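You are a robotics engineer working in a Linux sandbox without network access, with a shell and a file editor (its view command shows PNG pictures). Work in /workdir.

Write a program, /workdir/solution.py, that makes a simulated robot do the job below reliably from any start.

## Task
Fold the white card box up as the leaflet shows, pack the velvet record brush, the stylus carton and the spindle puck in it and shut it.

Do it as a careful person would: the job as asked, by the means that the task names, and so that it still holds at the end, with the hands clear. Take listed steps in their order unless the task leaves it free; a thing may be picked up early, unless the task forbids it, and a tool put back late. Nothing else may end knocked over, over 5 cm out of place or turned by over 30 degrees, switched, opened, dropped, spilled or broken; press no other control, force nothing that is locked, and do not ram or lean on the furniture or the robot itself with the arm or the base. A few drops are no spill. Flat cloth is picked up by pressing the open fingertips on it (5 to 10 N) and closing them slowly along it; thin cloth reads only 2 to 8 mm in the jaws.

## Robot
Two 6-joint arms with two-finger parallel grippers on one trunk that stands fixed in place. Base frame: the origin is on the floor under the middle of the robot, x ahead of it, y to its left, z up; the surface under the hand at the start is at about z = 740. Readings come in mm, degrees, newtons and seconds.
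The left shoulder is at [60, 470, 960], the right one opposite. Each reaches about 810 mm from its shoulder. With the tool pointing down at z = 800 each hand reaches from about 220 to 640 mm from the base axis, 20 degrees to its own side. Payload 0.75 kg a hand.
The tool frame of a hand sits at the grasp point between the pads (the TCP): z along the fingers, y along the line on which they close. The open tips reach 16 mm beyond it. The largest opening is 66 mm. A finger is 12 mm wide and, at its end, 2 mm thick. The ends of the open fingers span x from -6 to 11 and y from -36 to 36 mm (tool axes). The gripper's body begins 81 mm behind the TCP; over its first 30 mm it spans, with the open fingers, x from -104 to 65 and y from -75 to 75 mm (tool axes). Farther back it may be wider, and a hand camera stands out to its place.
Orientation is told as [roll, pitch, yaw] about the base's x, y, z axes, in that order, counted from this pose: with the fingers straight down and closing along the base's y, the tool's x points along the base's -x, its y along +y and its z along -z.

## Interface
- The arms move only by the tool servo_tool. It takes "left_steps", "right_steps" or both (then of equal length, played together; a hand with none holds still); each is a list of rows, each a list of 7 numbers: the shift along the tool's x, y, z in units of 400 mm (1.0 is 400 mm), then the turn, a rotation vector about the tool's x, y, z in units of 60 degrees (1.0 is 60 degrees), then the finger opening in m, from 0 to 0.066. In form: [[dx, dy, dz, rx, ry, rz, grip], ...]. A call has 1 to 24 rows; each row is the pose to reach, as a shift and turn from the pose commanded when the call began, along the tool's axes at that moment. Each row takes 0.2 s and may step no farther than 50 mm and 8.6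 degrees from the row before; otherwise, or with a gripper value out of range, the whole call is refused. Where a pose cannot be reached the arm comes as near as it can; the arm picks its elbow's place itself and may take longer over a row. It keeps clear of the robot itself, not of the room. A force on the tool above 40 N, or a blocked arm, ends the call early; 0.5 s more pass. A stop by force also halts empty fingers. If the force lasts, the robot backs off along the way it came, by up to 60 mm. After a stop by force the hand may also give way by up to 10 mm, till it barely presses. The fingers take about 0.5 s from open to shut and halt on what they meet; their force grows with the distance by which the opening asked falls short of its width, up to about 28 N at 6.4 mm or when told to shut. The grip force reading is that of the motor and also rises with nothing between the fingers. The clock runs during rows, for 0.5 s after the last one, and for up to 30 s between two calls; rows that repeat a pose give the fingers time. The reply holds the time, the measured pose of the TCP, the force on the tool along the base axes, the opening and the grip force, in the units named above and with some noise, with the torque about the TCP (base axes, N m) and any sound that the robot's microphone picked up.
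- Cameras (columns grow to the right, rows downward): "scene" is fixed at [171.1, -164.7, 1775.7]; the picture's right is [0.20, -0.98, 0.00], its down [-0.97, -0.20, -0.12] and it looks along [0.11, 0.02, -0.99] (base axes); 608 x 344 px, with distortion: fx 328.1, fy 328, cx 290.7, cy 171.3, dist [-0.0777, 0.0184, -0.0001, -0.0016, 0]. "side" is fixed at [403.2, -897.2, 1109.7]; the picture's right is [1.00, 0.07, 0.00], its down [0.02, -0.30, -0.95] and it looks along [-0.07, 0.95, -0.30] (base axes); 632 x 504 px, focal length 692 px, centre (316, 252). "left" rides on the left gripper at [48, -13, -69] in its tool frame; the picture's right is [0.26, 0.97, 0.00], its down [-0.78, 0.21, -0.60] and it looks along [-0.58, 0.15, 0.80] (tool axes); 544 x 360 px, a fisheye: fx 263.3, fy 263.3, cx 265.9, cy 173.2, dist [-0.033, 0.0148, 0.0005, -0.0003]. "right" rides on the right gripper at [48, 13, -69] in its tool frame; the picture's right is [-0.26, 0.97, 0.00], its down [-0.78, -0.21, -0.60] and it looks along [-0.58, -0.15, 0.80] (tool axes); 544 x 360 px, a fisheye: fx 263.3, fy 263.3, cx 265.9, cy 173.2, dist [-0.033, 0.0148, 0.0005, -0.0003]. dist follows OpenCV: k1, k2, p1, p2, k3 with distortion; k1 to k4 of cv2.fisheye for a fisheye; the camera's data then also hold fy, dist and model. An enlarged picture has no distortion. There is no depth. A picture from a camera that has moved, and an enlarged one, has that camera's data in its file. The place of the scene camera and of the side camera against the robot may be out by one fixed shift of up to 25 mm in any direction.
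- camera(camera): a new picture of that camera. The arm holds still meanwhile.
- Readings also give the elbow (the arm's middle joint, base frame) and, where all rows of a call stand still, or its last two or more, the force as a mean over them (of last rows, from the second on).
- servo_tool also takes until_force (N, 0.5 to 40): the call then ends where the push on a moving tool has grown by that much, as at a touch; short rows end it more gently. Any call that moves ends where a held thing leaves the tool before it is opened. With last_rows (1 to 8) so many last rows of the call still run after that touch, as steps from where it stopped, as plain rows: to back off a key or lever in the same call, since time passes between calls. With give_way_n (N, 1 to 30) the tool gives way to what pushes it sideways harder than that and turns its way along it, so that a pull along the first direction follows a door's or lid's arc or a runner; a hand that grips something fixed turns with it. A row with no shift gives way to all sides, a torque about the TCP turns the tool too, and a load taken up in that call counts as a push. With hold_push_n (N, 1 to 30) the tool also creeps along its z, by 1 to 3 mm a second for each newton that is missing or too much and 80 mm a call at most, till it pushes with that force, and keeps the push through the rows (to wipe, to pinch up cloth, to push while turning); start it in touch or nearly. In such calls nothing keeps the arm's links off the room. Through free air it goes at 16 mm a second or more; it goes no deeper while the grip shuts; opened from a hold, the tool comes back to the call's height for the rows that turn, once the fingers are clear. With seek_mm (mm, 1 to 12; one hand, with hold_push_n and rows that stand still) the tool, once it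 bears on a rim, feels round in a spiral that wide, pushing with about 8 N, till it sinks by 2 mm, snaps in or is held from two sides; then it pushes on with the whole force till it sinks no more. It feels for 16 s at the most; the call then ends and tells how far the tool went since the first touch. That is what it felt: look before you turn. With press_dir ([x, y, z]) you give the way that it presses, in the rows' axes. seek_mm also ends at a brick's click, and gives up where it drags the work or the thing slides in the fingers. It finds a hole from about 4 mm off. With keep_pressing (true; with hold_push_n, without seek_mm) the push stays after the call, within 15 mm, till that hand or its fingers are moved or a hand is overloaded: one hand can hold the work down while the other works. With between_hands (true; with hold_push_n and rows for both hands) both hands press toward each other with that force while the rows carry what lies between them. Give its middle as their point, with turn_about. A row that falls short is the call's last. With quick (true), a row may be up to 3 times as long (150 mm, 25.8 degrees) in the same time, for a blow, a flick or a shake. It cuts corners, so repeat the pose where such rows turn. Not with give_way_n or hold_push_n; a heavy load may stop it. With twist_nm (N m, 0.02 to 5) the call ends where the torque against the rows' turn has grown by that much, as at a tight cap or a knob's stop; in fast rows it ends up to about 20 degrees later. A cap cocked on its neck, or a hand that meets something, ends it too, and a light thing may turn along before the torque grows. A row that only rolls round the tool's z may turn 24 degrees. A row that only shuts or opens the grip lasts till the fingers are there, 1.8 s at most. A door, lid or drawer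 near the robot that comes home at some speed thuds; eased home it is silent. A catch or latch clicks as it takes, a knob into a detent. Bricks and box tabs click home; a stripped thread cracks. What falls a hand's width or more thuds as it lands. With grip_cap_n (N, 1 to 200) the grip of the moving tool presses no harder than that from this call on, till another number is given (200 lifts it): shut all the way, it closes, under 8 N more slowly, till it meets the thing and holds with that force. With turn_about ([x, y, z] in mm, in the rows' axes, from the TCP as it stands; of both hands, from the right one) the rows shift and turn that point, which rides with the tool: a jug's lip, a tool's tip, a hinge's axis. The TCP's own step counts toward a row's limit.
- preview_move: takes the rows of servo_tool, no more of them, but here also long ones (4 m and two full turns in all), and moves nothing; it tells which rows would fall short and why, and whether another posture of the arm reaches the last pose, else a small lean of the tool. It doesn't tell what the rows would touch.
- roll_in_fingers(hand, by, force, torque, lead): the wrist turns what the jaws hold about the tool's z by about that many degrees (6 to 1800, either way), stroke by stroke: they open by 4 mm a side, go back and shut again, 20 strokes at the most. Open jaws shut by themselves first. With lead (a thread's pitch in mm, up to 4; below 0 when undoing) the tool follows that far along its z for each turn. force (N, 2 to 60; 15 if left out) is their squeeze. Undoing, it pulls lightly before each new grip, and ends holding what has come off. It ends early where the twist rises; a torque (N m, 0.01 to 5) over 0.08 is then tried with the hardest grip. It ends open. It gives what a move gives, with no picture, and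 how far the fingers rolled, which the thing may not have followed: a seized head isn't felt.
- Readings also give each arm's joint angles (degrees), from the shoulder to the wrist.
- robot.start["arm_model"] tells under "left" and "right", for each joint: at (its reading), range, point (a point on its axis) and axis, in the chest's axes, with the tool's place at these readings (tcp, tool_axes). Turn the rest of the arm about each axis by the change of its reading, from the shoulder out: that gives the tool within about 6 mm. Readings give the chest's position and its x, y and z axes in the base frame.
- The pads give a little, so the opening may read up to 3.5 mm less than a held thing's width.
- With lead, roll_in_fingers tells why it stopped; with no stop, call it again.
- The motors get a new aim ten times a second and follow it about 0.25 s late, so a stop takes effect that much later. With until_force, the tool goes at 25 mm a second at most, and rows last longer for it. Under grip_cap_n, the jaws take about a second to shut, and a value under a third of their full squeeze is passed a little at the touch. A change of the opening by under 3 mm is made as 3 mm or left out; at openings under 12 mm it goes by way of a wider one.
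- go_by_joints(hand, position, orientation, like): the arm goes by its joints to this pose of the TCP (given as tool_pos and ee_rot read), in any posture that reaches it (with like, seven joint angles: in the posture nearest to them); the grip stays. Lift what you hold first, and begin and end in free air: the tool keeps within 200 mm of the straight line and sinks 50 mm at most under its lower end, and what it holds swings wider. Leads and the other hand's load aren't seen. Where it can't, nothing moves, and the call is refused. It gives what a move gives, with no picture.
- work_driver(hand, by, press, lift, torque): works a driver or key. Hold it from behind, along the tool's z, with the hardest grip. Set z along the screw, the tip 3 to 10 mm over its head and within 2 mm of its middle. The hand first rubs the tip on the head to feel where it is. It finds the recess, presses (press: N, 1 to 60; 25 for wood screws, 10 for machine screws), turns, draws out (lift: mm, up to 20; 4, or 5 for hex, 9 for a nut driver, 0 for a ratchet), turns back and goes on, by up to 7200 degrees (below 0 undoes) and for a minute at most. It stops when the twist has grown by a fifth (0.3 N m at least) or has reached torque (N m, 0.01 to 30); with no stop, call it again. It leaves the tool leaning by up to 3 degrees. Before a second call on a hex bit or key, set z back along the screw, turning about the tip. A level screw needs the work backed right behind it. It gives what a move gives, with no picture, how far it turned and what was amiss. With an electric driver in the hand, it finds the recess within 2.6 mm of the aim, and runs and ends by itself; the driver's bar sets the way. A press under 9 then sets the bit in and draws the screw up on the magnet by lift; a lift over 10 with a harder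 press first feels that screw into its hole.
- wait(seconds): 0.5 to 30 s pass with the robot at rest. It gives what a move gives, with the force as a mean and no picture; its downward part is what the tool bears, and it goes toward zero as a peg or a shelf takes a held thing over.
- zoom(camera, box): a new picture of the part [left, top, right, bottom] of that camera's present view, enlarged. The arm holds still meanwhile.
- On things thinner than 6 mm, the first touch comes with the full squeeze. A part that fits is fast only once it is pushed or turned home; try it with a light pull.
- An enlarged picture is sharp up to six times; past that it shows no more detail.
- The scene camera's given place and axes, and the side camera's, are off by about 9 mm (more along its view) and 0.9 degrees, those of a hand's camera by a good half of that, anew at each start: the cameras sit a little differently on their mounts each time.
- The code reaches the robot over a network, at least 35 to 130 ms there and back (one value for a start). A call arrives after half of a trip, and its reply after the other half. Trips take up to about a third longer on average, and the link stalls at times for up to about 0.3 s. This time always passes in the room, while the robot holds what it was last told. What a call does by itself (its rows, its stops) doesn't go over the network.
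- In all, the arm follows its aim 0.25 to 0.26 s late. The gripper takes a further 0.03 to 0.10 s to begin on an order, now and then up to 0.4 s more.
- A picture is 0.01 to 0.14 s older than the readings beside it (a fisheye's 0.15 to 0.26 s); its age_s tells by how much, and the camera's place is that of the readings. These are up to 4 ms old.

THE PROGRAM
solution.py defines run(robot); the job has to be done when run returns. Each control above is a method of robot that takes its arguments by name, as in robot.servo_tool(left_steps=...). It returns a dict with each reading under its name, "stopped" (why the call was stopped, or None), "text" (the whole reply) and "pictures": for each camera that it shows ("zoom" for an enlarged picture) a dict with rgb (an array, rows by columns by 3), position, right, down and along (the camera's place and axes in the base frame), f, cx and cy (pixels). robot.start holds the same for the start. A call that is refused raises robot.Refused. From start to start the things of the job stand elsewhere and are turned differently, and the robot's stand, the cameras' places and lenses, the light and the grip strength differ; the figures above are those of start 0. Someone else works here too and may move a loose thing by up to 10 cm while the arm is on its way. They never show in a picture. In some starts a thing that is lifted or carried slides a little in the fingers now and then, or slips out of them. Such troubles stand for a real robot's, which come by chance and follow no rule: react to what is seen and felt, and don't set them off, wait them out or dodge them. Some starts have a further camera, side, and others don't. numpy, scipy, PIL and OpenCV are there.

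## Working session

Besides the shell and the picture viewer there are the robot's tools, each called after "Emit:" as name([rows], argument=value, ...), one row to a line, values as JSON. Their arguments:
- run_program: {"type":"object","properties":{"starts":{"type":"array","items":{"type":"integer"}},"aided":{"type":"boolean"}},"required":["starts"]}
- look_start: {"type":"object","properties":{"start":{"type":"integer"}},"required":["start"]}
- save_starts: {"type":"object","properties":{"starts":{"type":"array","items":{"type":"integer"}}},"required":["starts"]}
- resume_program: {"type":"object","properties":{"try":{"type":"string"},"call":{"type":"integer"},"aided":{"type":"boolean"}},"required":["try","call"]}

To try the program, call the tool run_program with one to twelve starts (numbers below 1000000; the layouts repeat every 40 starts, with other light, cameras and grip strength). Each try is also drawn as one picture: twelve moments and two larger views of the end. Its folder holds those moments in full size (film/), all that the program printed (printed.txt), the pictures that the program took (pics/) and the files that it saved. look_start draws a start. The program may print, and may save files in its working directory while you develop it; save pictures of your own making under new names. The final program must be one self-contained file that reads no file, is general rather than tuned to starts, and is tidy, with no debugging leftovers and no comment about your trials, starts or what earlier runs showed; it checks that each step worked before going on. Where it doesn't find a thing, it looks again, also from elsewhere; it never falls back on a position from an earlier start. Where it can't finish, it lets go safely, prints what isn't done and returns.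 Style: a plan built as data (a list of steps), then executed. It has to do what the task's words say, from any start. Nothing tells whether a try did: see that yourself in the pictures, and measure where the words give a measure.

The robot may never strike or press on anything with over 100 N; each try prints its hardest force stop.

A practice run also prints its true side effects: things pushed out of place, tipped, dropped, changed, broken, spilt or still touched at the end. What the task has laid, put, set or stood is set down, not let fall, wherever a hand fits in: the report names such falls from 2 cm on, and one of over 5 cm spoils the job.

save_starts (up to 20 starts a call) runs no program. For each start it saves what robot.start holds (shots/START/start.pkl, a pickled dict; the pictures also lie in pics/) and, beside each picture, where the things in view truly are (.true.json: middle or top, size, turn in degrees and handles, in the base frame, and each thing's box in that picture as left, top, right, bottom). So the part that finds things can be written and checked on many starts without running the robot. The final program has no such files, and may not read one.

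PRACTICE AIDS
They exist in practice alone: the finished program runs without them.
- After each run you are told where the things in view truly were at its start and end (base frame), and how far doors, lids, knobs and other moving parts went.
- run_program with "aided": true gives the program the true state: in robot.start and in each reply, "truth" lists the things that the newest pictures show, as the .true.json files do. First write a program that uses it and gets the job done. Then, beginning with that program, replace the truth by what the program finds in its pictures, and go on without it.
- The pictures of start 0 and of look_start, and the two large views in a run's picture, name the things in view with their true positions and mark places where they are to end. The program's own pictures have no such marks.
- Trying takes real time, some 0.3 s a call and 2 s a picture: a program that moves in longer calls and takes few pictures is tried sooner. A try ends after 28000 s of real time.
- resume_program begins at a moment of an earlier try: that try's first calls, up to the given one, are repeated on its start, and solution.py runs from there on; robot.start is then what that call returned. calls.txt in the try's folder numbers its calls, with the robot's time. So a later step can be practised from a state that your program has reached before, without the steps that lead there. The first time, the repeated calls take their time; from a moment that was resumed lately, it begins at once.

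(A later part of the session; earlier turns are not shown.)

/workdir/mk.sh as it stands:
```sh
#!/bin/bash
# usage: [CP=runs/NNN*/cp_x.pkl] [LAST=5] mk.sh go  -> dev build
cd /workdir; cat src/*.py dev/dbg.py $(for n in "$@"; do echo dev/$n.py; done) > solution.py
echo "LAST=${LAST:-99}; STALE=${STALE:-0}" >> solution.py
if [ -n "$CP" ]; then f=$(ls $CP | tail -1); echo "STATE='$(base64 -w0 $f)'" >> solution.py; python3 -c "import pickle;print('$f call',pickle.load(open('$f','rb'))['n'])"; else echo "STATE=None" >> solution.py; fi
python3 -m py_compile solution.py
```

View /workdir/pics/a.png

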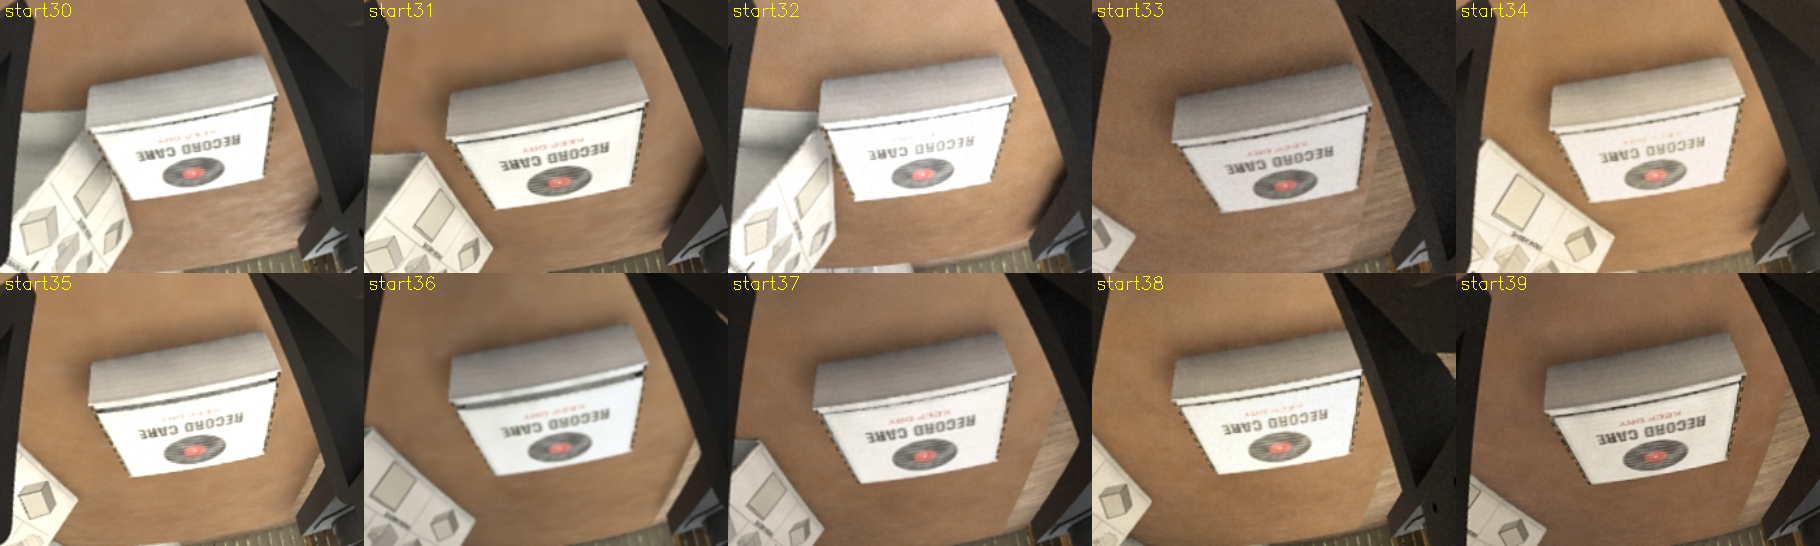

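View /workdir/pics/b.png

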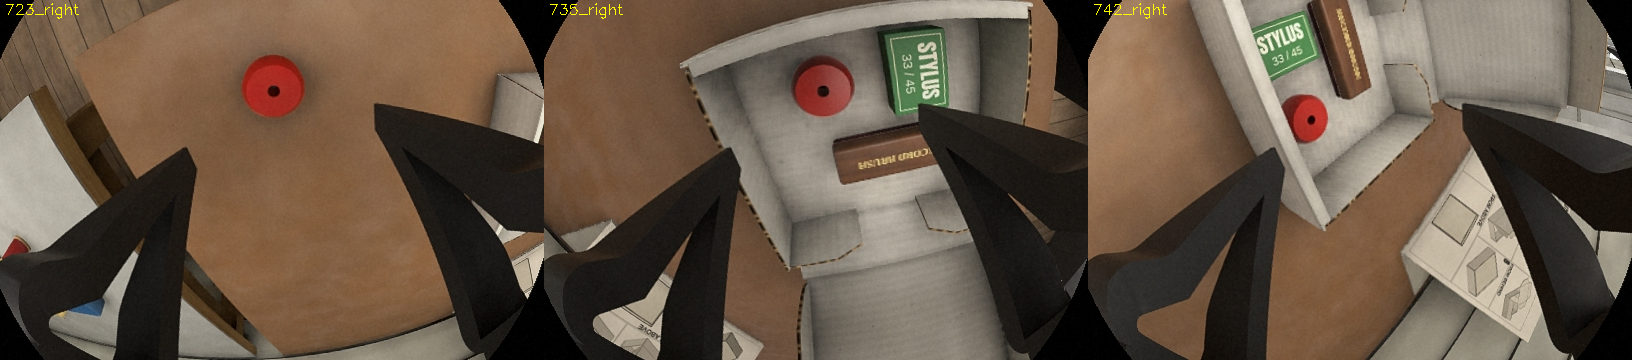

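```bash
cd /workdir && ./mk.sh go
```

```text
(no output)
```

Emit:
run_program(starts=[30,37,39,70,72,77,79,69], aided=true)

```text
start 30: the program ran to its end; ended at 1931 s after 839 calls; force stops 0; side effects: none; picture: runs/105_start30/film.png
truly, at the start (base frame, mm): white card box middle [272.0, 195.0, 741.0], turned 27.0 degrees; velvet record brush middle [351.0, -126.0, 750.0], turned -92.0 degrees; white card box inside top [271.0, 196.0, 743.0], turned 27.0 degrees; stylus carton middle [261.0, -62.0, 749.0], turned 174.0 degrees; spindle puck middle [356.0, -41.0, 748.0], turned 85.0 degrees; white card box inner wall middle [349.0, 46.0, 741.0], turned to -0.0 degrees (shut 90.0, open 0.0); white card box wall top middle [335.0, 72.0, 741.0], turned to -0.0 degrees (shut 90.0, open 0.0); white card box front wall middle [321.0, 99.0, 741.0], turned to -0.0 degrees (shut 90.0, open 0.0); white card box left front ear middle [221.0, 47.0, 741.0], turned to -0.0 degrees (shut 90.0, open 0.0); white card box left side middle [171.0, 143.0, 741.0], turned to 0.0 degrees (shut 90.0, open 0.0); white card box right front ear middle [421.0, 151.0, 741.0], turned to -0.0 degrees (shut 90.0, open 0.0); white card box right side middle [372.0, 247.0, 741.0], turned to -0.0 degrees (shut 90.0, open 0.0); white card box back wall middle [222.0, 291.0, 741.0], turned to -0.0 degrees (shut 90.0, open 0.0); box leaflet middle [624.0, 148.0, 873.0], turned -99.0 degrees; white card box right back ear middle [322.0, 342.0, 741.0], turned to 0.0 degrees (shut 90.0, open 0.0); white card box lid middle [174.0, 382.0, 741.0], turned to -0.0 degrees (shut 90.0, open 0.0)
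truly, at the end (base frame, mm): white card box middle [410.0, -7.0, 741.0], turned -2.0 degrees; velvet record brush middle [390.0, 7.0, 753.0], turned -2.0 degrees; white card box inside top [410.0, -5.0, 743.0], turned -2.0 degrees; stylus carton middle [376.0, -43.0, 752.0], turned -91.0 degrees; spindle puck middle [436.0, -41.0, 752.0], turned -10.0 degrees; patching spool middle [296.0, -690.0, 767.0], turned -90.0 degrees; notions tin middle [426.0, -670.0, 757.0], turned -90.0 degrees; white card box wall top middle [407.0, -86.0, 795.0], turned to 89.9 degrees (shut 90.0, open 0.0); white card box front wall middle [407.0, -89.0, 768.0], turned to 89.5 degrees (shut 90.0, open 0.0); white card box left front ear middle [350.0, -83.0, 768.0], turned to 89.6 degrees (shut 90.0, open 0.0); white card box inner wall middle [407.0, -82.0, 768.0], turned to 89.3 degrees (shut 90.0, open 0.0); white card box lid flap middle [407.0, -77.0, 772.0], turned to 87.3 degrees (shut 90.0, open 0.0); white card box right front ear middle [464.0, -87.0, 768.0], turned to 89.6 degrees (shut 90.0, open 0.0); white card box back wall middle [413.0, 76.0, 768.0], turned to 87.6 degrees (shut 90.0, open 0.0); box leaflet middle [625.0, 148.0, 873.0], turned -99.0 degrees
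truly, parts that move: white card box inner wall turns from 90 (shut) to 0 (open) degrees: -0 at the start, -0 to 111 on the way, 89.3 at the end; white card box wall top turns from 90 (shut) to 0 (open) degrees: -0 at the start, -0.3 to 97.3 on the way, 89.9 at the end; white card box front wall turns from 90 (shut) to 0 (open) degrees: -0 at the start, -0.1 to 90.5 on the way, 89.5 at the end; white card box left front ear turns from 90 (shut) to 0 (open) degrees: -0 at the start, -52.5 to 157.6 on the way, 89.6 at the end; white card box left side turns from 90 (shut) to 0 (open) degrees: 0 at the start, 0 to 152.9 on the way, 90 at the end; white card box right front ear turns from 90 (shut) to 0 (open) degrees: -0 at the start, -62 to 159.6 on the way, 89.6 at the end; white card box right side turns from 90 (shut) to 0 (open) degrees: -0 at the start, -0 to 155 on the way, 90 at the end; white card box back wall turns from 90 (shut) to 0 (open) degrees: -0 at the start, -0.1 to 90.5 on the way, 87.6 at the end

start 37: the program ran to its end; ended at 1582 s after 702 calls; force stops 0; side effects: none; picture: runs/105_start37/film.png
truly, at the start (base frame, mm): white card box middle [429.0, 188.0, 741.0], turned -3.0 degrees; velvet record brush middle [415.0, -151.0, 750.0], turned 98.0 degrees; white card box inside top [429.0, 190.0, 743.0], turned -3.0 degrees; stylus carton middle [316.0, -207.0, 749.0], turned 72.0 degrees; spindle puck middle [524.0, -184.0, 748.0], turned 10.0 degrees; white card box left front ear middle [310.0, 87.0, 741.0], turned to -0.0 degrees (shut 90.0, open 0.0); white card box left side middle [316.0, 195.0, 741.0], turned to -0.0 degrees (shut 90.0, open 0.0); white card box front wall middle [423.0, 80.0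, 741.0], turned to -0.0 degrees (shut 90.0, open 0.0); white card box wall top middle [421.0, 50.0, 741.0], turned to -0.0 degrees (shut 90.0, open 0.0); white card box inner wall middle [420.0, 21.0, 741.0], turned to -0.0 degrees (shut 90.0, open 0.0); white card box left back ear middle [322.0, 302.0, 741.0], turned to 0.0 degrees (shut 90.0, open 0.0); white card box back wall middle [435.0, 296.0, 741.0], turned to -0.0 degrees (shut 90.0, open 0.0); white card box right front ear middle [536.0, 75.0, 741.0], turned to -0.0 degrees (shut 90.0, open 0.0); white card box right side middle [542.0, 182.0, 741.0], turned to -0.0 degrees (shut 90.0, open 0.0); white card box right back ear middle [548.0, 290.0, 741.0], turned to 0.0 degrees (shut 90.0, open 0.0); white card box left lid wing middle [338.0, 408.0, 741.0], turned to 0.0 degrees (shut 90.0, open 0.0)
truly, at the end (base frame, mm): white card box middle [407.0, -15.0, 741.0], turned 0.0 degrees; velvet record brush middle [400.0, 0.0, 753.0], turned -180.0 degrees; white card box inside top [407.0, -14.0, 743.0], turned 0.0 degrees; stylus carton middle [378.0, -53.0, 752.0], turned 90.0 degrees; spindle puck middle [438.0, -51.0, 751.0], turned -80.0 degrees; patching spool middle [396.0, -740.0, 767.0], turned -90.0 degrees; white card box wall top middle [407.0, -94.0, 795.0], turned to 89.5 degrees (shut 90.0, open 0.0); white card box left front ear middle [350.0, -94.0, 767.0], turned to 89.6 degrees (shut 90.0, open 0.0); white card box front wall middle [407.0, -97.0, 768.0], turned to 89.5 degrees (shut 90.0, open 0.0); white card box lid flap middle [407.0, -86.0, 775.0], turned to 88.1 degrees (shut 90.0, open 0.0); white card box inner wall middle [407.0, -90.0, 768.0], turned to 89.7 degrees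 (shut 90.0, open 0.0); white card box right front ear middle [464.0, -94.0, 768.0], turned to 89.6 degrees (shut 90.0, open 0.0); notions tin middle [526.0, -720.0, 757.0], turned -90.0 degrees; white card box left back ear middle [350.0, 63.0, 767.0], turned to 89.5 degrees (shut 90.0, open 0.0); white card box back wall middle [407.0, 67.0, 768.0], turned to 87.6 degrees (shut 90.0, open 0.0)
truly, parts that move: white card box left front ear turns from 90 (shut) to 0 (open) degrees: -0 at the start, -78.9 to 160.8 on the way, 89.6 at the end; white card box left side turns from 90 (shut) to 0 (open) degrees: -0 at the start, -0 to 161.6 on the way, 91 at the end; white card box front wall turns from 90 (shut) to 0 (open) degrees: -0 at the start, -0.1 to 90.5 on the way, 89.5 at the end; white card box wall top turns from 90 (shut) to 0 (open) degrees: -0 at the start, -0.1 to 97.6 on the way, 89.5 at the end; white card box inner wall turns from 90 (shut) to 0 (open) degrees: -0 at the start, -0 to 109.5 on the way, 89.7 at the end; white card box left back ear turns from 90 (shut) to 0 (open) degrees: 0 at the start, -78.9 to 166.2 on the way, 89.5 at the end; white card box back wall turns from 90 (shut) to 0 (open) degrees: -0 at the start, -1.5 to 90.5 on the way, 87.6 at the end; white card box right front ear turns from 90 (shut) to 0 (open) degrees: -0 at the start, -72.2 to 160.9 on the way, 89.6 at the end

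start 39: the program ran to its end; ended at 1955 s after 808 calls; force stops 6, the hardest at 53 N; side effects: care box lid is still touched; picture: runs/105_start39/film.png
truly, at the start (base frame, mm): white card box middle [406.0, 267.0, 741.0], turned -21.0 degrees; velvet record brush middle [525.0, -131.0, 750.0], turned 180.0 degrees; white card box inside top [407.0, 268.0, 743.0], turned -21.0 degrees; stylus carton middle [455.0, 16.0, 749.0], turned -39.0 degrees; spindle puck middle [331.0, -8.0, 748.0], turned -3.0 degrees; white card box right side middle [512.0, 226.0, 741.0], turned to -0.0 degrees (shut 90.0, open 0.0); white card box front wall middle [367.0, 166.0, 741.0], turned to -0.0 degrees (shut 90.0, open 0.0); white card box back wall middle [445.0, 368.0, 741.0], turned to -0.0 degrees (shut 90.0, open 0.0); white card box wall top middle [356.0, 138.0, 741.0], turned to -0.0 degrees (shut 90.0, open 0.0); white card box left side middle [301.0, 307.0, 741.0], turned to -0.0 degrees (shut 90.0, open 0.0); white card box right front ear middle [473.0, 125.0, 741.0], turned to -0.0 degrees (shut 90.0, open 0.0); white card box right back ear middle [551.0, 326.0, 741.0], turned to 0.0 degrees (shut 90.0, open 0.0); white card box inner wall middle [346.0, 110.0, 741.0], turned to -0.0 degrees (shut 90.0, open 0.0); white card box left front ear middle [262.0, 207.0, 741.0], turned to -0.0 degrees (shut 90.0, open 0.0); white card box left back ear middle [340.0, 408.0, 741.0], turned to 0.0 degrees (shut 90.0, open 0.0); white card box lid middle [483.0, 464.0, 741.0], turned to 0.0 degrees (shut 90.0, open 0.0)
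truly, at the end (base frame, mm): white card box middle [443.0, -26.0, 741.0], turned -4.0 degrees; velvet record brush middle [427.0, -6.0, 753.0], turned -3.0 degrees; white card box inside top [443.0, -24.0, 743.0], turned -4.0 degrees; stylus carton middle [411.0, -51.0, 752.0], turned -94.0 degrees; spindle puck middle [510.0, -5.0, 752.0], turned -47.0 degrees; white card box lid flap middle [438.0, -94.0, 798.0], turned to 92.5 degrees (shut 90.0, open 0.0); white card box wall top middle [438.0, -104.0, 795.0], turned to 89.7 degrees (shut 90.0, open 0.0); white card box inner wall middle [438.0, -100.0, 768.0], turned to 89.6 degrees (shut 90.0, open 0.0); white card box front wall middle [438.0, -107.0, 768.0], turned to 89.5 degrees (shut 90.0, open 0.0); white card box lid middle [444.0, -17.0, 807.0], turned to 83.5 degrees (shut 90.0, open 0.0); white card box right front ear middle [495.0, -108.0, 768.0], turned to 89.6 degrees (shut 90.0, open 0.0); white card box left front ear middle [381.0, -100.0, 768.0], turned to 89.6 degrees (shut 90.0, open 0.0); white card box right lid wing middle [524.0, -29.0, 788.0], turned to 91.6 degrees (shut 90.0, open 0.0); white card box left lid wing middle [363.0, -18.0, 788.0], turned to 93.4 degrees (shut 90.0, open 0.0); white card box right side middle [529.0, -31.0, 768.0], turned to 90.0 degrees (shut 90.0, open 0.0); white card box left side middle [357.0, -20.0, 768.0], turned to 90.1 degrees (shut 90.0, open 0.0)
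truly, parts that move: white card box right side turns from 90 (shut) to 0 (open) degrees: -0 at the start, -0 to 156 on the way, 90 at the end; white card box front wall turns from 90 (shut) to 0 (open) degrees: -0 at the start, -0.1 to 90.5 on the way, 89.5 at the end; white card box back wall turns from 90 (shut) to 0 (open) degrees: -0 at the start, -0.3 to 90.5 on the way, 86.8 at the end; white card box wall top turns from 90 (shut) to 0 (open) degrees: -0 at the start, -0.1 to 97.5 on the way, 89.7 at the end; white card box left side turns from 90 (shut) to 0 (open) degrees: -0 at the start, -0 to 157.4 on the way, 90.1 at the end; white card box right front ear turns from 90 (shut) to 0 (open) degrees: -0 at the start, -64.8 to 160.5 on the way, 89.6 at the end; white card box right back ear turns from 90 (shut) to 0 (open) degrees: 0 at the start, -64.8 to 168.2 on the way, 89.4 at the end; white card box inner wall turns from 90 (shut) to 0 (open) degrees: -0 at the start, -0 to 110.1 on the way, 89.6 at the end

start 70: the program ran to its end; ended at 1181 s after 495 calls; force stops 0; side effects: none; picture: runs/105_start70/film.png
truly, at the start (base frame, mm): white card box middle [272.0, 195.0, 741.0], turned 27.0 degrees; velvet record brush middle [351.0, -126.0, 750.0], turned -92.0 degrees; white card box inside top [271.0, 196.0, 743.0], turned 27.0 degrees; stylus carton middle [261.0, -62.0, 749.0], turned 174.0 degrees; spindle puck middle [356.0, -41.0, 748.0], turned 85.0 degrees; white card box right side middle [372.0, 247.0, 741.0], turned to -0.0 degrees (shut 90.0, open 0.0); white card box right front ear middle [421.0, 151.0, 741.0], turned to -0.0 degrees (shut 90.0, open 0.0); white card box right back ear middle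 [322.0, 342.0, 741.0], turned to 0.0 degrees (shut 90.0, open 0.0); white card box front wall middle [321.0, 99.0, 741.0], turned to -0.0 degrees (shut 90.0, open 0.0); box leaflet middle [624.0, 148.0, 873.0], turned -99.0 degrees; white card box back wall middle [222.0, 291.0, 741.0], turned to -0.0 degrees (shut 90.0, open 0.0); white card box wall top middle [335.0, 72.0, 741.0], turned to -0.0 degrees (shut 90.0, open 0.0); white card box inner wall middle [349.0, 46.0, 741.0], turned to -0.0 degrees (shut 90.0, open 0.0); white card box left front ear middle [221.0, 47.0, 741.0], turned to -0.0 degrees (shut 90.0, open 0.0); white card box right lid wing middle [264.0, 432.0, 741.0], turned to 0.0 degrees (shut 90.0, open 0.0); white card box left side middle [171.0, 143.0, 741.0], turned to 0.0 degrees (shut 90.0, open 0.0)
truly, at the end (base frame, mm): white card box middle [365.0, 14.0, 742.0], turned -9.0 degrees; velvet record brush middle [415.0, -330.0, 750.0], turned -179.0 degrees; white card box inside top [365.0, 16.0, 743.0], turned -9.0 degrees; stylus carton middle [341.0, -316.0, 749.0], turned -179.0 degrees; spindle puck middle [279.0, -301.0, 748.0], turned 83.0 degrees; white card box inner wall middle [340.0, -152.0, 742.0], turned to 0.1 degrees (shut 90.0, open 0.0); white card box wall top middle [344.0, -122.0, 742.0], turned to 0.1 degrees (shut 90.0, open 0.0); white card box right front ear middle [411.0, -73.0, 769.0], turned to 88.5 degrees (shut 90.0, open 0.0); white card box front wall middle [349.0, -93.0, 742.0], turned to 0.0 degrees (shut 90.0, open 0.0); white card box left front ear middle [251.0, -74.0, 768.0], turned to -26.2 degrees (shut 90.0, open 0.0); white card box lid flap middle [412.0, 320.0, 742.0], turned to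 0.0 degrees (shut 90.0, open 0.0); white card box right side middle [452.0, 1.0, 768.0], turned to 88.1 degrees (shut 90.0, open 0.0); white card box left side middle [280.0, 27.0, 768.0], turned to 90.1 degrees (shut 90.0, open 0.0); white card box left lid wing middle [296.0, 242.0, 742.0], turned to 0.1 degrees (shut 90.0, open 0.0); white card box lid middle [397.0, 223.0, 741.0], turned to -0.0 degrees (shut 90.0, open 0.0); white card box right lid wing middle [499.0, 211.0, 742.0], turned to 0.3 degrees (shut 90.0, open 0.0)
truly, parts that move: white card box right side turns from 90 (shut) to 0 (open) degrees: -0 at the start, -0 to 157.4 on the way, 88.1 at the end; white card box right front ear turns from 90 (shut) to 0 (open) degrees: -0 at the start, -68.8 to 159.9 on the way, 88.5 at the end; white card box right back ear turns from 90 (shut) to 0 (open) degrees: 0 at the start, -68.8 to 0 on the way, -33.9 at the end; white card box front wall turns from 90 (shut) to 0 (open) degrees: -0 at the start, -0 to 0.1 on the way, 0 at the end; white card box back wall turns from 90 (shut) to 0 (open) degrees: -0 at the start, -0 to 0.1 on the way, 0 at the end; white card box wall top turns from 90 (shut) to 0 (open) degrees: -0 at the start, -0.1 to 0.1 on the way, 0.1 at the end; white card box inner wall turns from 90 (shut) to 0 (open) degrees: -0 at the start, -0 to 0.1 on the way, 0.1 at the end; white card box left front ear turns from 90 (shut) to 0 (open) degrees: -0 at the start, -49.9 to -0 on the way, -26.2 at the end

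start 72: the program ran to its end; ended at 1708 s after 744 calls; force stops 0; side effects: none; picture: runs/105_start72/film.png
truly, at the start (base frame, mm): white card box middle [279.0, 93.0, 741.0], turned -34.0 degrees; velvet record brush middle [469.0, -354.0, 750.0], turned 12.0 degrees; white card box inside top [280.0, 95.0, 743.0], turned -34.0 degrees; stylus carton middle [418.0, -163.0, 749.0], turned -100.0 degrees; spindle puck middle [437.0, -95.0, 748.0], turned 105.0 degrees; white card box right side middle [373.0, 29.0, 741.0], turned to -0.0 degrees (shut 90.0, open 0.0); white card box right back ear middle [433.0, 118.0, 741.0], turned to 0.0 degrees (shut 90.0, open 0.0); white card box right front ear middle [312.0, -59.0, 741.0], turned to -0.0 degrees (shut 90.0, open 0.0); white card box back wall middle [340.0, 183.0, 741.0], turned to -0.0 degrees (shut 90.0, open 0.0); white card box front wall middle [218.0, 4.0, 741.0], turned to -0.0 degrees (shut 90.0, open 0.0); white card box wall top middle [201.0, -21.0, 741.0], turned to -0.0 degrees (shut 90.0, open 0.0); white card box left side middle [186.0, 157.0, 741.0], turned to -0.0 degrees (shut 90.0, open 0.0); white card box inner wall middle [185.0, -45.0, 741.0], turned to -0.0 degrees (shut 90.0, open 0.0); white card box right lid wing middle [485.0, 213.0, 741.0], turned to 0.0 degrees (shut 90.0, open 0.0); white card box lid middle [398.0, 268.0, 741.0], turned to 0.0 degrees (shut 90.0, open 0.0); white card box left back ear middle [247.0, 246.0, 741.0], turned to 0.0 degrees (shut 90.0, open 0.0)
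truly, at the end (base frame, mm): white card box middle [405.0, 4.0, 741.0], turned -4.0 degrees; velvet record brush middle [401.0, 16.0, 753.0], turned -4.0 degrees; white card box inside top [405.0, 5.0, 743.0], turned -4.0 degrees; stylus carton middle [371.0, -34.0, 752.0], turned -93.0 degrees; spindle puck middle [431.0, -36.0, 751.0], turned 9.0 degrees; white card box left back ear middle [353.0, 85.0, 768.0], turned to 90.4 degrees (shut 90.0, open 0.0); white card box wall top middle [400.0, -75.0, 795.0], turned to 89.9 degrees (shut 90.0, open 0.0); white card box back wall middle [411.0, 86.0, 768.0], turned to 87.6 degrees (shut 90.0, open 0.0); white card box front wall middle [399.0, -78.0, 768.0], turned to 89.5 degrees (shut 90.0, open 0.0); white card box lid flap middle [400.0, -67.0, 777.0], turned to 88.7 degrees (shut 90.0, open 0.0); white card box inner wall middle [400.0, -71.0, 768.0], turned to 89.3 degrees (shut 90.0, open 0.0); white card box right front ear middle [457.0, -79.0, 768.0], turned to 89.6 degrees (shut 90.0, open 0.0); white card box right back ear middle [467.0, 78.0, 768.0], turned to 90.0 degrees (shut 90.0, open 0.0)
truly, parts that move: white card box right side turns from 90 (shut) to 0 (open) degrees: -0 at the start, -0 to 158.8 on the way, 90.2 at the end; white card box right back ear turns from 90 (shut) to 0 (open) degrees: 0 at the start, -71.7 to 168.5 on the way, 90 at the end; white card box right front ear turns from 90 (shut) to 0 (open) degrees: -0 at the start, -71.8 to 158.6 on the way, 89.6 at the end; white card box back wall turns from 90 (shut) to 0 (open) degrees: -0 at the start, -0.1 to 90.5 on the way, 87.6 at the end; white card box front wall turns from 90 (shut) to 0 (open) degrees: -0 at the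 start, -0.1 to 90.5 on the way, 89.5 at the end; white card box wall top turns from 90 (shut) to 0 (open) degrees: -0 at the start, -0.2 to 97.8 on the way, 89.9 at the end; white card box left side turns from 90 (shut) to 0 (open) degrees: -0 at the start, -0 to 151.7 on the way, 90.1 at the end; white card box inner wall turns from 90 (shut) to 0 (open) degrees: -0 at the start, -0 to 112.7 on the way, 89.3 at the end

start 77: the program ran to its end; ended at 1645 s after 726 calls; force stops 0; side effects: none; picture: runs/105_start77/film.png
truly, at the start (base frame, mm): white card box middle [429.0, 188.0, 741.0], turned -3.0 degrees; velvet record brush middle [415.0, -151.0, 750.0], turned 98.0 degrees; white card box inside top [429.0, 190.0, 743.0], turned -3.0 degrees; stylus carton middle [316.0, -207.0, 749.0], turned 72.0 degrees; spindle puck middle [524.0, -184.0, 748.0], turned 10.0 degrees; white card box left front ear middle [310.0, 87.0, 741.0], turned to -0.0 degrees (shut 90.0, open 0.0); white card box front wall middle [423.0, 80.0, 741.0], turned to -0.0 degrees (shut 90.0, open 0.0); white card box wall top middle [421.0, 50.0, 741.0], turned to -0.0 degrees (shut 90.0, open 0.0); white card box left side middle [316.0, 195.0, 741.0], turned to -0.0 degrees (shut 90.0, open 0.0); white card box inner wall middle [420.0, 21.0, 741.0], turned to -0.0 degrees (shut 90.0, open 0.0); white card box right front ear middle [536.0, 75.0, 741.0], turned to -0.0 degrees (shut 90.0, open 0.0); white card box left back ear middle [322.0, 302.0, 741.0], turned to 0.0 degrees (shut 90.0, open 0.0); white card box right side middle [542.0, 182.0, 741.0], turned to -0.0 degrees (shut 90.0, open 0.0); white card box back wall middle [435.0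, 296.0, 741.0], turned to -0.0 degrees (shut 90.0, open 0.0); white card box right back ear middle [548.0, 290.0, 741.0], turned to 0.0 degrees (shut 90.0, open 0.0); white card box left lid wing middle [338.0, 408.0, 741.0], turned to 0.0 degrees (shut 90.0, open 0.0)
truly, at the end (base frame, mm): white card box middle [402.0, 2.0, 741.0], turned 0.0 degrees; velvet record brush middle [385.0, 21.0, 753.0], turned 179.0 degrees; white card box inside top [402.0, 4.0, 743.0], turned 0.0 degrees; stylus carton middle [370.0, -36.0, 752.0], turned 90.0 degrees; spindle puck middle [430.0, -33.0, 752.0], turned 101.0 degrees; patching spool middle [396.0, -740.0, 767.0], turned -90.0 degrees; white card box wall top middle [402.0, -76.0, 794.0], turned to 94.4 degrees (shut 90.0, open 0.0); white card box left back ear middle [345.0, 81.0, 768.0], turned to 89.5 degrees (shut 90.0, open 0.0); white card box left front ear middle [345.0, -76.0, 768.0], turned to 89.6 degrees (shut 90.0, open 0.0); white card box back wall middle [403.0, 85.0, 768.0], turned to 87.6 degrees (shut 90.0, open 0.0); white card box front wall middle [402.0, -80.0, 768.0], turned to 89.5 degrees (shut 90.0, open 0.0); white card box inner wall middle [402.0, -73.0, 768.0], turned to 84.8 degrees (shut 90.0, open 0.0); white card box lid flap middle [402.0, -68.0, 772.0], turned to 87.2 degrees (shut 90.0, open 0.0); notions tin middle [526.0, -720.0, 757.0], turned -90.0 degrees; white card box right front ear middle [459.0, -76.0, 768.0], turned to 89.6 degrees (shut 90.0, open 0.0); white card box right back ear middle [460.0, 80.0, 768.0], turned to 89.5 degrees (shut 90.0, open 0.0)
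truly, parts that move: white card box left front ear turns from 90 (shut) to 0 (open) degrees: -0 at the start, -70.1 to 158.4 on the way, 89.6 at the end; white card box front wall turns from 90 (shut) to 0 (open) degrees: -0 at the start, -0.1 to 90.5 on the way, 89.5 at the end; white card box wall top turns from 90 (shut) to 0 (open) degrees: -0 at the start, -0.1 to 97.5 on the way, 94.4 at the end; white card box left side turns from 90 (shut) to 0 (open) degrees: -0 at the start, -0 to 157.8 on the way, 90 at the end; white card box inner wall turns from 90 (shut) to 0 (open) degrees: -0 at the start, -0 to 111 on the way, 84.8 at the end; white card box right front ear turns from 90 (shut) to 0 (open) degrees: -0 at the start, -66.1 to 160.9 on the way, 89.6 at the end; white card box left back ear turns from 90 (shut) to 0 (open) degrees: 0 at the start, -70.1 to 168.1 on the way, 89.5 at the end; white card box right side turns from 90 (shut) to 0 (open) degrees: -0 at the start, -0 to 156.4 on the way, 90.2 at the end

start 79: the program ran to its end; ended at 1670 s after 710 calls; force stops 0; side effects: none; picture: runs/105_start79/film.png
truly, at the start (base frame, mm): white card box middle [406.0, 267.0, 741.0], turned -21.0 degrees; velvet record brush middle [525.0, -131.0, 750.0], turned 180.0 degrees; white card box inside top [407.0, 268.0, 743.0], turned -21.0 degrees; stylus carton middle [455.0, 16.0, 749.0], turned -39.0 degrees; spindle puck middle [331.0, -8.0, 748.0], turned -3.0 degrees; white card box inner wall middle [346.0, 110.0, 741.0], turned to -0.0 degrees (shut 90.0, open 0.0); white card box left side middle [301.0, 308.0, 741.0], turned to -0.0 degrees (shut 90.0, open 0.0); white card box front wall middle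 [367.0, 166.0, 741.0], turned to -0.0 degrees (shut 90.0, open 0.0); white card box wall top middle [356.0, 138.0, 741.0], turned to -0.0 degrees (shut 90.0, open 0.0); white card box back wall middle [445.0, 368.0, 741.0], turned to -0.0 degrees (shut 90.0, open 0.0); white card box left front ear middle [262.0, 207.0, 741.0], turned to -0.0 degrees (shut 90.0, open 0.0); white card box right side middle [512.0, 226.0, 741.0], turned to -0.0 degrees (shut 90.0, open 0.0); white card box left back ear middle [340.0, 408.0, 741.0], turned to 0.0 degrees (shut 90.0, open 0.0); white card box right front ear middle [473.0, 126.0, 741.0], turned to -0.0 degrees (shut 90.0, open 0.0); white card box right back ear middle [550.0, 326.0, 741.0], turned to 0.0 degrees (shut 90.0, open 0.0); white card box lid middle [482.0, 464.0, 741.0], turned to 0.0 degrees (shut 90.0, open 0.0)
truly, at the end (base frame, mm): white card box middle [414.0, -29.0, 741.0], turned -3.0 degrees; velvet record brush middle [415.0, -8.0, 753.0], turned -3.0 degrees; white card box inside top [414.0, -27.0, 743.0], turned -3.0 degrees; stylus carton middle [381.0, -61.0, 752.0], turned -93.0 degrees; spindle puck middle [441.0, -65.0, 751.0], turned -95.0 degrees; patching spool middle [396.0, -740.0, 767.0], turned -90.0 degrees; white card box wall top middle [409.0, -107.0, 794.0], turned to 90.6 degrees (shut 90.0, open 0.0); white card box left front ear middle [352.0, -104.0, 768.0], turned to 89.6 degrees (shut 90.0, open 0.0); white card box front wall middle [409.0, -111.0, 768.0], turned to 89.5 degrees (shut 90.0, open 0.0); white card box inner wall middle [410.0, -103.0, 768.0], turned to 88.6 degrees (shut 90.0, open 0.0); white card box lid flap middle [410.0, -99.0, 774.0], turned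 to 87.8 degrees (shut 90.0, open 0.0); white card box right front ear middle [467.0, -110.0, 768.0], turned to 89.6 degrees (shut 90.0, open 0.0); notions tin middle [526.0, -720.0, 757.0], turned -90.0 degrees; white card box left back ear middle [361.0, 53.0, 768.0], turned to 89.5 degrees (shut 90.0, open 0.0); white card box back wall middle [418.0, 54.0, 768.0], turned to 87.6 degrees (shut 90.0, open 0.0)
truly, parts that move: white card box inner wall turns from 90 (shut) to 0 (open) degrees: -0 at the start, -0 to 110 on the way, 88.6 at the end; white card box left side turns from 90 (shut) to 0 (open) degrees: -0 at the start, -0 to 156.6 on the way, 90 at the end; white card box front wall turns from 90 (shut) to 0 (open) degrees: -0 at the start, -0.1 to 90.5 on the way, 89.5 at the end; white card box wall top turns from 90 (shut) to 0 (open) degrees: -0 at the start, -0.1 to 97.3 on the way, 90.6 at the end; white card box back wall turns from 90 (shut) to 0 (open) degrees: -0 at the start, -0.1 to 90.6 on the way, 87.6 at the end; white card box left front ear turns from 90 (shut) to 0 (open) degrees: -0 at the start, -66.4 to 162 on the way, 89.6 at the end; white card box right side turns from 90 (shut) to 0 (open) degrees: -0 at the start, -0 to 153 on the way, 90 at the end; white card box left back ear turns from 90 (shut) to 0 (open) degrees: 0 at the start, -66.3 to 167.6 on the way, 89.5 at the end

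start 69: the program ran to its end; ended at 1660 s after 721 calls; force stops 0; side effects: none; picture: runs/105_start69/film.png
truly, at the start (base frame, mm): white card box middle [283.0, 120.0, 741.0], turned 31.0 degrees; velvet record brush middle [570.0, -174.0, 750.0], turned 24.0 degrees; white card box inside top [283.0, 122.0, 743.0], turned 31.0 degrees; stylus carton middle [525.0, 2.0, 749.0], turned -111.0 degrees; spindle puck middle [261.0, -122.0, 748.0], turned -180.0 degrees; white card box right side middle [380.0, 179.0, 741.0], turned to -0.0 degrees (shut 90.0, open 0.0); white card box right front ear middle [436.0, 86.0, 741.0], turned to -0.0 degrees (shut 90.0, open 0.0); white card box front wall middle [339.0, 28.0, 741.0], turned to -0.0 degrees (shut 90.0, open 0.0); white card box right back ear middle [325.0, 271.0, 741.0], turned to 0.0 degrees (shut 90.0, open 0.0); white card box wall top middle [355.0, 2.0, 741.0], turned to -0.0 degrees (shut 90.0, open 0.0); white card box inner wall middle [370.0, -23.0, 741.0], turned to -0.0 degrees (shut 90.0, open 0.0); white card box back wall middle [228.0, 213.0, 741.0], turned to -0.0 degrees (shut 90.0, open 0.0); box leaflet middle [631.0, 271.0, 873.0], turned -93.0 degrees; white card box left front ear middle [242.0, -30.0, 741.0], turned to -0.0 degrees (shut 90.0, open 0.0); white card box left side middle [186.0, 62.0, 741.0], turned to 0.0 degrees (shut 90.0, open 0.0); white card box right lid wing middle [261.0, 357.0, 741.0], turned to 0.0 degrees (shut 90.0, open 0.0)
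truly, at the end (base frame, mm): white card box middle [407.0, -3.0, 741.0], turned -2.0 degrees; velvet record brush middle [388.0, 12.0, 753.0], turned 178.0 degrees; white card box inside top [408.0, -2.0, 743.0], turned -2.0 degrees; stylus carton middle [382.0, -43.0, 752.0], turned -92.0 degrees; spindle puck middle [448.0, -30.0, 751.0], turned 178.0 degrees; box leaflet middle [634.0, 271.0, 873.0], turned -92.0 degrees; patching spool middle [296.0, -740.0, 767.0], turned -90.0 degrees; notions tin middle [426.0, -720.0, 757.0], turned -90.0 degrees; white card box wall top middle [404.0, -82.0, 795.0], turned to 88.9 degrees (shut 90.0, open 0.0); white card box left front ear middle [347.0, -79.0, 768.0], turned to 89.6 degrees (shut 90.0, open 0.0); white card box front wall middle [404.0, -85.0, 768.0], turned to 89.5 degrees (shut 90.0, open 0.0); white card box back wall middle [411.0, 79.0, 768.0], turned to 87.6 degrees (shut 90.0, open 0.0); white card box inner wall middle [404.0, -78.0, 769.0], turned to 90.4 degrees (shut 90.0, open 0.0); white card box lid flap middle [405.0, -74.0, 772.0], turned to 87.3 degrees (shut 90.0, open 0.0); white card box right front ear middle [461.0, -84.0, 768.0], turned to 89.6 degrees (shut 90.0, open 0.0); white card box right back ear middle [468.0, 73.0, 768.0], turned to 89.5 degrees (shut 90.0, open 0.0)
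truly, parts that move: white card box right side turns from 90 (shut) to 0 (open) degrees: -0 at the start, -0 to 158.5 on the way, 90 at the end; white card box right front ear turns from 90 (shut) to 0 (open) degrees: -0 at the start, -72.3 to 159.2 on the way, 89.6 at the end; white card box front wall turns from 90 (shut) to 0 (open) degrees: -0 at the start, -0.1 to 90.5 on the way, 89.5 at the end; white card box right back ear turns from 90 (shut) to 0 (open) degrees: 0 at the start, -72.3 to 167 on the way, 89.5 at the end; white card box wall top turns from 90 (shut) to 0 (open) degrees: -0 at the start, -0.2 to 97.8 on the way, 88.9 at the end; white card box inner wall turns from 90 (shut) to 0 (open) degrees: -0 at the start, -0 to 110.1 on the way, 90.4 at the end; white card box back wall turns from 90 (shut) to 0 (open) degrees: -0 at the start, -0.1 to 90.5 on the way, 87.6 at the end; white card box left front ear turns from 90 (shut) to 0 (open) degrees: -0 at the start, -47.3 to 157.3 on the way, 89.6 at the end
```

```bash
cd /workdir && cp bak/solution_104.py solution.py && python3 dev/sm.py 105 | cut -c1-1100; grep -H 'leaflet=' runs/105*/log.txt | cut -c1-200 | head -20
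```

```text
===== runs/105_start30
3@57 g:brush,0,0,0 g:carton,180,0,-16 g:puck,0,0,0 | 4@108 slide 36>14 67>31 95>49 slide 137>71 151>90 | 5@202 slide slide 35>13 66>30 94>48 137>71 152>91 | 6@292 slide -15>-15 [RFEest-34] [RFEest-34] [RFEest-34] [RFEest-34] 92>45 160>89 | 7@330 g:brush,0,0,0 slide 91>45 158>87 | 8@385 slide 92>45 169>94 | 9@419 slide 93>46 167>93 | 10@454 slide 28/6>9/-0 39/4>15/-0 | 11@493 89>44 click 90>90 | 12@532 slide 40>18 82>40 159>95 | 13@584 slide slide 43>17 slide 79>38 156>93 | 14@672 43>17 80>39 112>57 | 15@705 39>14 90/63>44/35 | 16@734 g:brush,0,0,0 | 17@754 g:carton,0,0,0 | 18@771 g:puck,0,0,0 | 19@788 90/60>88/60 90/64>90/64 89/90>87/90 92>92 [LIDest88] DONE BW=88 LID=92 FL=87 RW=94 LW=92 RS=90 LS=90 (410, -7, 741, -2, 0)
===== runs/105_start37
3@62 g:carton,0,0,0 g:puck,0,0,0 g:brush,0,0,0 | 4@110 slide 36>13 63>29 90>46 137>70 slip slip slip 159>92 | 5@188 slide 36>14 68>31 93>49 137>71 slip 161>96 | 6@263 slide 94>46 161>88 | 7@304 93>46 161>90 | 8@327 94>46 167>92 | 9@350 92>45 166>92 | 10@373 25/10>7/-0 34/8>12/-0 | 11@398 89>45 slip click 90>90 | 12@440 17>17 82>40 159>95 | 13@477 slide slide 42>17 slip 83>43 156>93 | 14@546 43>17 82>39 112>56 | 15@580 -2/36>-2/12 [BWest4] [LIDest6] 90/67>40/33 | 16@608 g:brush,0,0,0 | 17@627 g:carton,0,0,0 | 18@644 g:puck,0,0,0 | 19@660 90/62>90/62 65>65 88/92>88/92 DONE BW=88 LID=92 FL=88 RW=94 LW=92 RS=90 LS=91 (407, -15, 741, 0, 0)
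===== runs/105_start39
3@56 g:brush,0,0,0 g:puck,0,0,0 g:carton,90,0,-16 | 4@111 slide 35>13 63>28 90>45 139>83 153>91 | 5@194 slide 37>14 66>31 95>48 138>71 154>92 | 6@266 slide 96>47 160>89 | 7@304 94>46 160>89 | 8@327 92>45 168>93 | 9@350 93>46 167>93 | 10@373 24/12>6/0 31/10>10/0 | 11@398 90>45 slip click 90>90 | 12@439 41>15 73>35 156>93 | 13@477 slide slide 43>18 81>39 152>90 157>94 | 14@559 43>18 81>39 112>57 | 15@593 38>13 90/69>43/36 | 16@621 g:brush,0,0,0 | 17@639 g:carton,0,0,0 {the fingers have missed the stylus carton} g:carton,0,0,0 unseen:cartonr g:carton,0,0,0 | 18@673 g:puck,0,0,0 | 19@690 90/63>89/63 90/67>90/67 90/83>87/83 !!stopped stopped in row 3 (right hand): the force on the tool passed its limit at 40 N ( {stopped in row 3 (right hand): the force on the tool passed its limit at 40 N (the readings are from after the} !!stopped stopped in row 3 (right hand): the force on the tool passed its limit at 40 N ( {stopped in row 3 (right hand): the force on the tool passed its limit at 40 N (the readings are from after the} slide !!stopped stopped in row 8 (left hand): the force on the tool
===== runs/105_start69
3@55 g:brush,0,0,-8 g:puck,0,0,16 g:carton,0,0,-32 | 4@106 slide 37>14 67>32 100>51 137>72 slip slip 158>93 | 5@182 slide 38>14 68>32 94>47 137>70 149>90 | 6@258 slide 90>45 159>88 | 7@297 92>45 157>87 | 8@320 slide 97>48 167>93 | 9@354 slide 94>46 168>93 | 10@389 25/9>7/-0 35/6>13/-0 | 11@413 86>43 click 90>90 | 12@451 18>18 84>41 160>96 | 13@488 slide slide 43>18 79>38 157>94 | 14@556 43>17 82>40 110>55 | 15@589 40>14 [BWest5] [LIDest9] 90/64>45/36 | 16@617 g:brush,0,0,0 | 17@635 g:carton,0,0,0 | 18@653 g:puck,0,0,-8 | 19@671 90/60>90/60 66>66 89/90>87/90 92>92 [LIDest87] DONE BW=88 LID=92 FL=87 RW=95 LW=93 RS=90 LS=90 (407, -3, 741, -2, 0)
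===== runs/105_start70
3@54 unseen:cartons unseen:pucks unseen:cartons unseen:pucks unseen:cartonr unseen:cartonr unseen:cartonr unseen:cartons unseen:pucks unseen:puckr unseen:puckr unseen:puckr g:brush,0,0,0 {the fingers have missed the velvet record brush} unseen:cartons unseen:pucks g:brush,0,0,0 {there is no room to set the stylus carton aside} unseen:cartons unseen:pucks g:carton,0,0,16 g:puck,0,0,0 | 4@187 slide 37>14 66>32 95>47 slide 138>83 156>93 | 5@285 slide g:puck,45,0,0 slide slide 36>13 66>32 94>50 138>72 150>90 | 6@405 g:puck,0,0,0 slide -27>-27 96>48 160>88 | 7@456 g:brush,0,0,0 {there is no room to set the stylus carton aside} {there is no room to set the stylus carton aside} {there is no room to set the stylus carton aside} {there is no room to set the stylus carton aside} {there is no room to set the stylus carton aside} {there is no room to set the stylus carton aside} {#### FAILED 7}
===== runs/105_start72
3@53 g:carton,0,0,0 g:puck,0,0,0 | 4@91 slide 37>13 67>31 94>48 137>70 145>89 slide 159>95 | 5@202 slide slide 37>14 68>32 slip 94>50 slide 137>71 149>90 | 6@313 slide -25>-25 -31>-31 92>45 159>87 | 7@354 92>45 157>87 | 8@377 slide 93>45 168>94 | 9@411 92>45 168>93 | 10@434 26/7>8/-0 36/5>14/-0 | 11@459 88>44 click 90>90 | 12@498 39>18 148>87 160>98 | 13@537 slide 43>17 81>39 154>92 | 14@588 44>18 84>40 115>58 | 15@622 40>14 90/65>44/35 | 16@650 g:brush,0,0,-8 | 17@668 g:carton,0,0,0 | 18@685 g:puck,0,0,0 | 19@702 90/61>90/61 68>68 88/90>88/90 DONE BW=88 LID=91 FL=89 RW=98 LW=92 RS=90 LS=90 (405, 4, 741, -4, 0)
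===== runs/105_start77
3@62 g:carton,0,0,0 g:puck,0,0,0 g:brush,0,0,0 | 4@111 slide 36>14 67>32 97>49 137>70 151>92 | 5@189 slide 36>13 68>31 96>49 137>72 155>93 | 6@272 slide 97>48 161>89 | 7@312 95>47 158>88 | 8@335 94>46 168>93 | 9@359 93>46 168>93 | 10@384 24/12>6/0 32/10>11/0 | 11@408 90>45 slip slip click 90>90 | 12@450 44>18 80>39 156>93 | 13@488 slide 43>17 80>40 155>93 | 14@543 43>17 82>39 112>57 | 15@578 -4/43>-4/15 [BWest7] [LIDest4] 90/64>41/34 | 16@608 g:brush,180,0,0 | 17@626 g:carton,0,0,0 | 18@643 g:puck,0,0,0 | 19@659 <666 weak 118/165> {the right hand has not come down on what it should press} <681 weak 110/163> 90/59>89/59 90/64>90/64 89/90>87/90 92>92 [BWest91] [LIDest87] DONE BW=88 LID=92 FL=87 RW=93 LW=92 RS=90 LS=90 (402, 2, 741, 0, 0)
===== runs/105_start79
3@56 g:brush,0,0,0 g:puck,0,0,0 g:carton,90,0,-16 | 4@109 slide 34>13 64>30 95>48 136>70 151>91 | 5@188 slide 38>15 69>32 99>51 140>73 154>92 | 6@259 slide 95>47 159>88 | 7@297 93>46 162>89 | 8@320 93>46 168>93 | 9@343 94>46 168>93 | 10@366 24/11>6/0 33/9>12/0 | 11@391 89>44 click 90>90 | 12@430 44>18 152>91 163>97 [RWest89] 163>98 | 13@480 slide 44>18 84>42 159>95 | 14@532 43>17 slip 38>38 108>55 | 15@570 35>12 91/66>44/36 | 16@598 g:brush,0,0,0 slip {stopped in row 9 (right hand): the held thing left the tool; the commanded pose is now the measured one} g:brush,0,0,0 unseen:brushr g:brush,0,0,0 | 17@632 g:carton,0,0,0 | 18@651 g:puck,0,0,0 | 19@668 90/62>88/62 90/66>90/66 89/92>87/92 [LIDest88] DONE BW=88 LID=92 FL=88 RW=97 LW=94 RS=90 LS=90 (414, -29, 741, -3, 0)
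runs/105_start30/log.txt:  3 travel:1257<go_home:1262 l [330.7 430.3 249.8] e [ 0.7  0.3 -0.2] F [ 9 -2  4] o66.1/0.0 box=(272,195,741,27,0) brush=(351,-126,750,-92,0) carton=(261,-62,749,174,0) puck=
runs/105_start37/log.txt:  26 travel:1257<do:1394 l [ 86.5 312.8 131.8] e [ 0.1  0.5 -0. ] F [-13  -5   0] o66.1/0.0 leaflet=(741,232,873,-97,0)
runs/105_start39/log.txt:  34 travel:1257<do:1394 l [ 11.9 256.3 126.6] e [0.5 0.4 1.1] F [12  4 -1] o65.9/0.0 leaflet=(796,233,873,-88,0)
runs/105_start69/log.txt:  3 travel:1257<go_home:1262 l [330.  429.6 250. ] e [-0.  -0.4 -0. ] F [ 8 -2  3] o66.1/0.0 box=(283,120,741,31,0) brush=(570,-174,750,24,0) carton=(525,2,749,-111,0) puck=(2
runs/105_start69/log.txt:  411 travel:1257<hover:1266 r [  -5.3 -171.7   95.3] e [0.2 0.1 0.3] F [-2  0 -6] o66.1/0.0 leaflet=(634,271,873,-92,0)
runs/105_start70/log.txt:  2 travel:1257<go_home:1262 l [329.8 429.8 249.9] e [-0.2 -0.2 -0.1] F [10 -3  1] o65.9/0.0 box=(272,195,741,27,0) brush=(351,-126,750,-92,0) carton=(261,-62,749,174,0) puck=
runs/105_start70/log.txt:  420 travel:1257<hover:1266 l [ -0.9 235.2 108.3] e [-0.9  0.2 -1.7] F [-9  3  1] o64.5/0.1 leaflet=(633,145,873,-100,0)
runs/105_start72/log.txt:  3 travel:1257<go_home:1262 l [329.5 429.9 249.7] e [-0.5 -0.1 -0.3] F [ 9 -3  2] o66.0/0.0 box=(279,93,741,-34,0) brush=(469,-354,750,12,0) carton=(418,-163,749,-100,0) puck
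runs/105_start77/log.txt:  27 travel:1257<do:1394 l [ 87.1 321.  131.4] e [-1.9  0.1 -0.4] F [-14  -6   0] o66.0/0.1 leaflet=(741,232,873,-97,0)
runs/105_start79/log.txt:  34 travel:1257<do:1394 l [ 12.9 251.6 125.5] e [-0.1  0.  -0. ] F [12  5 -1] o66.1/0.1 leaflet=(796,233,873,-87,0)
```

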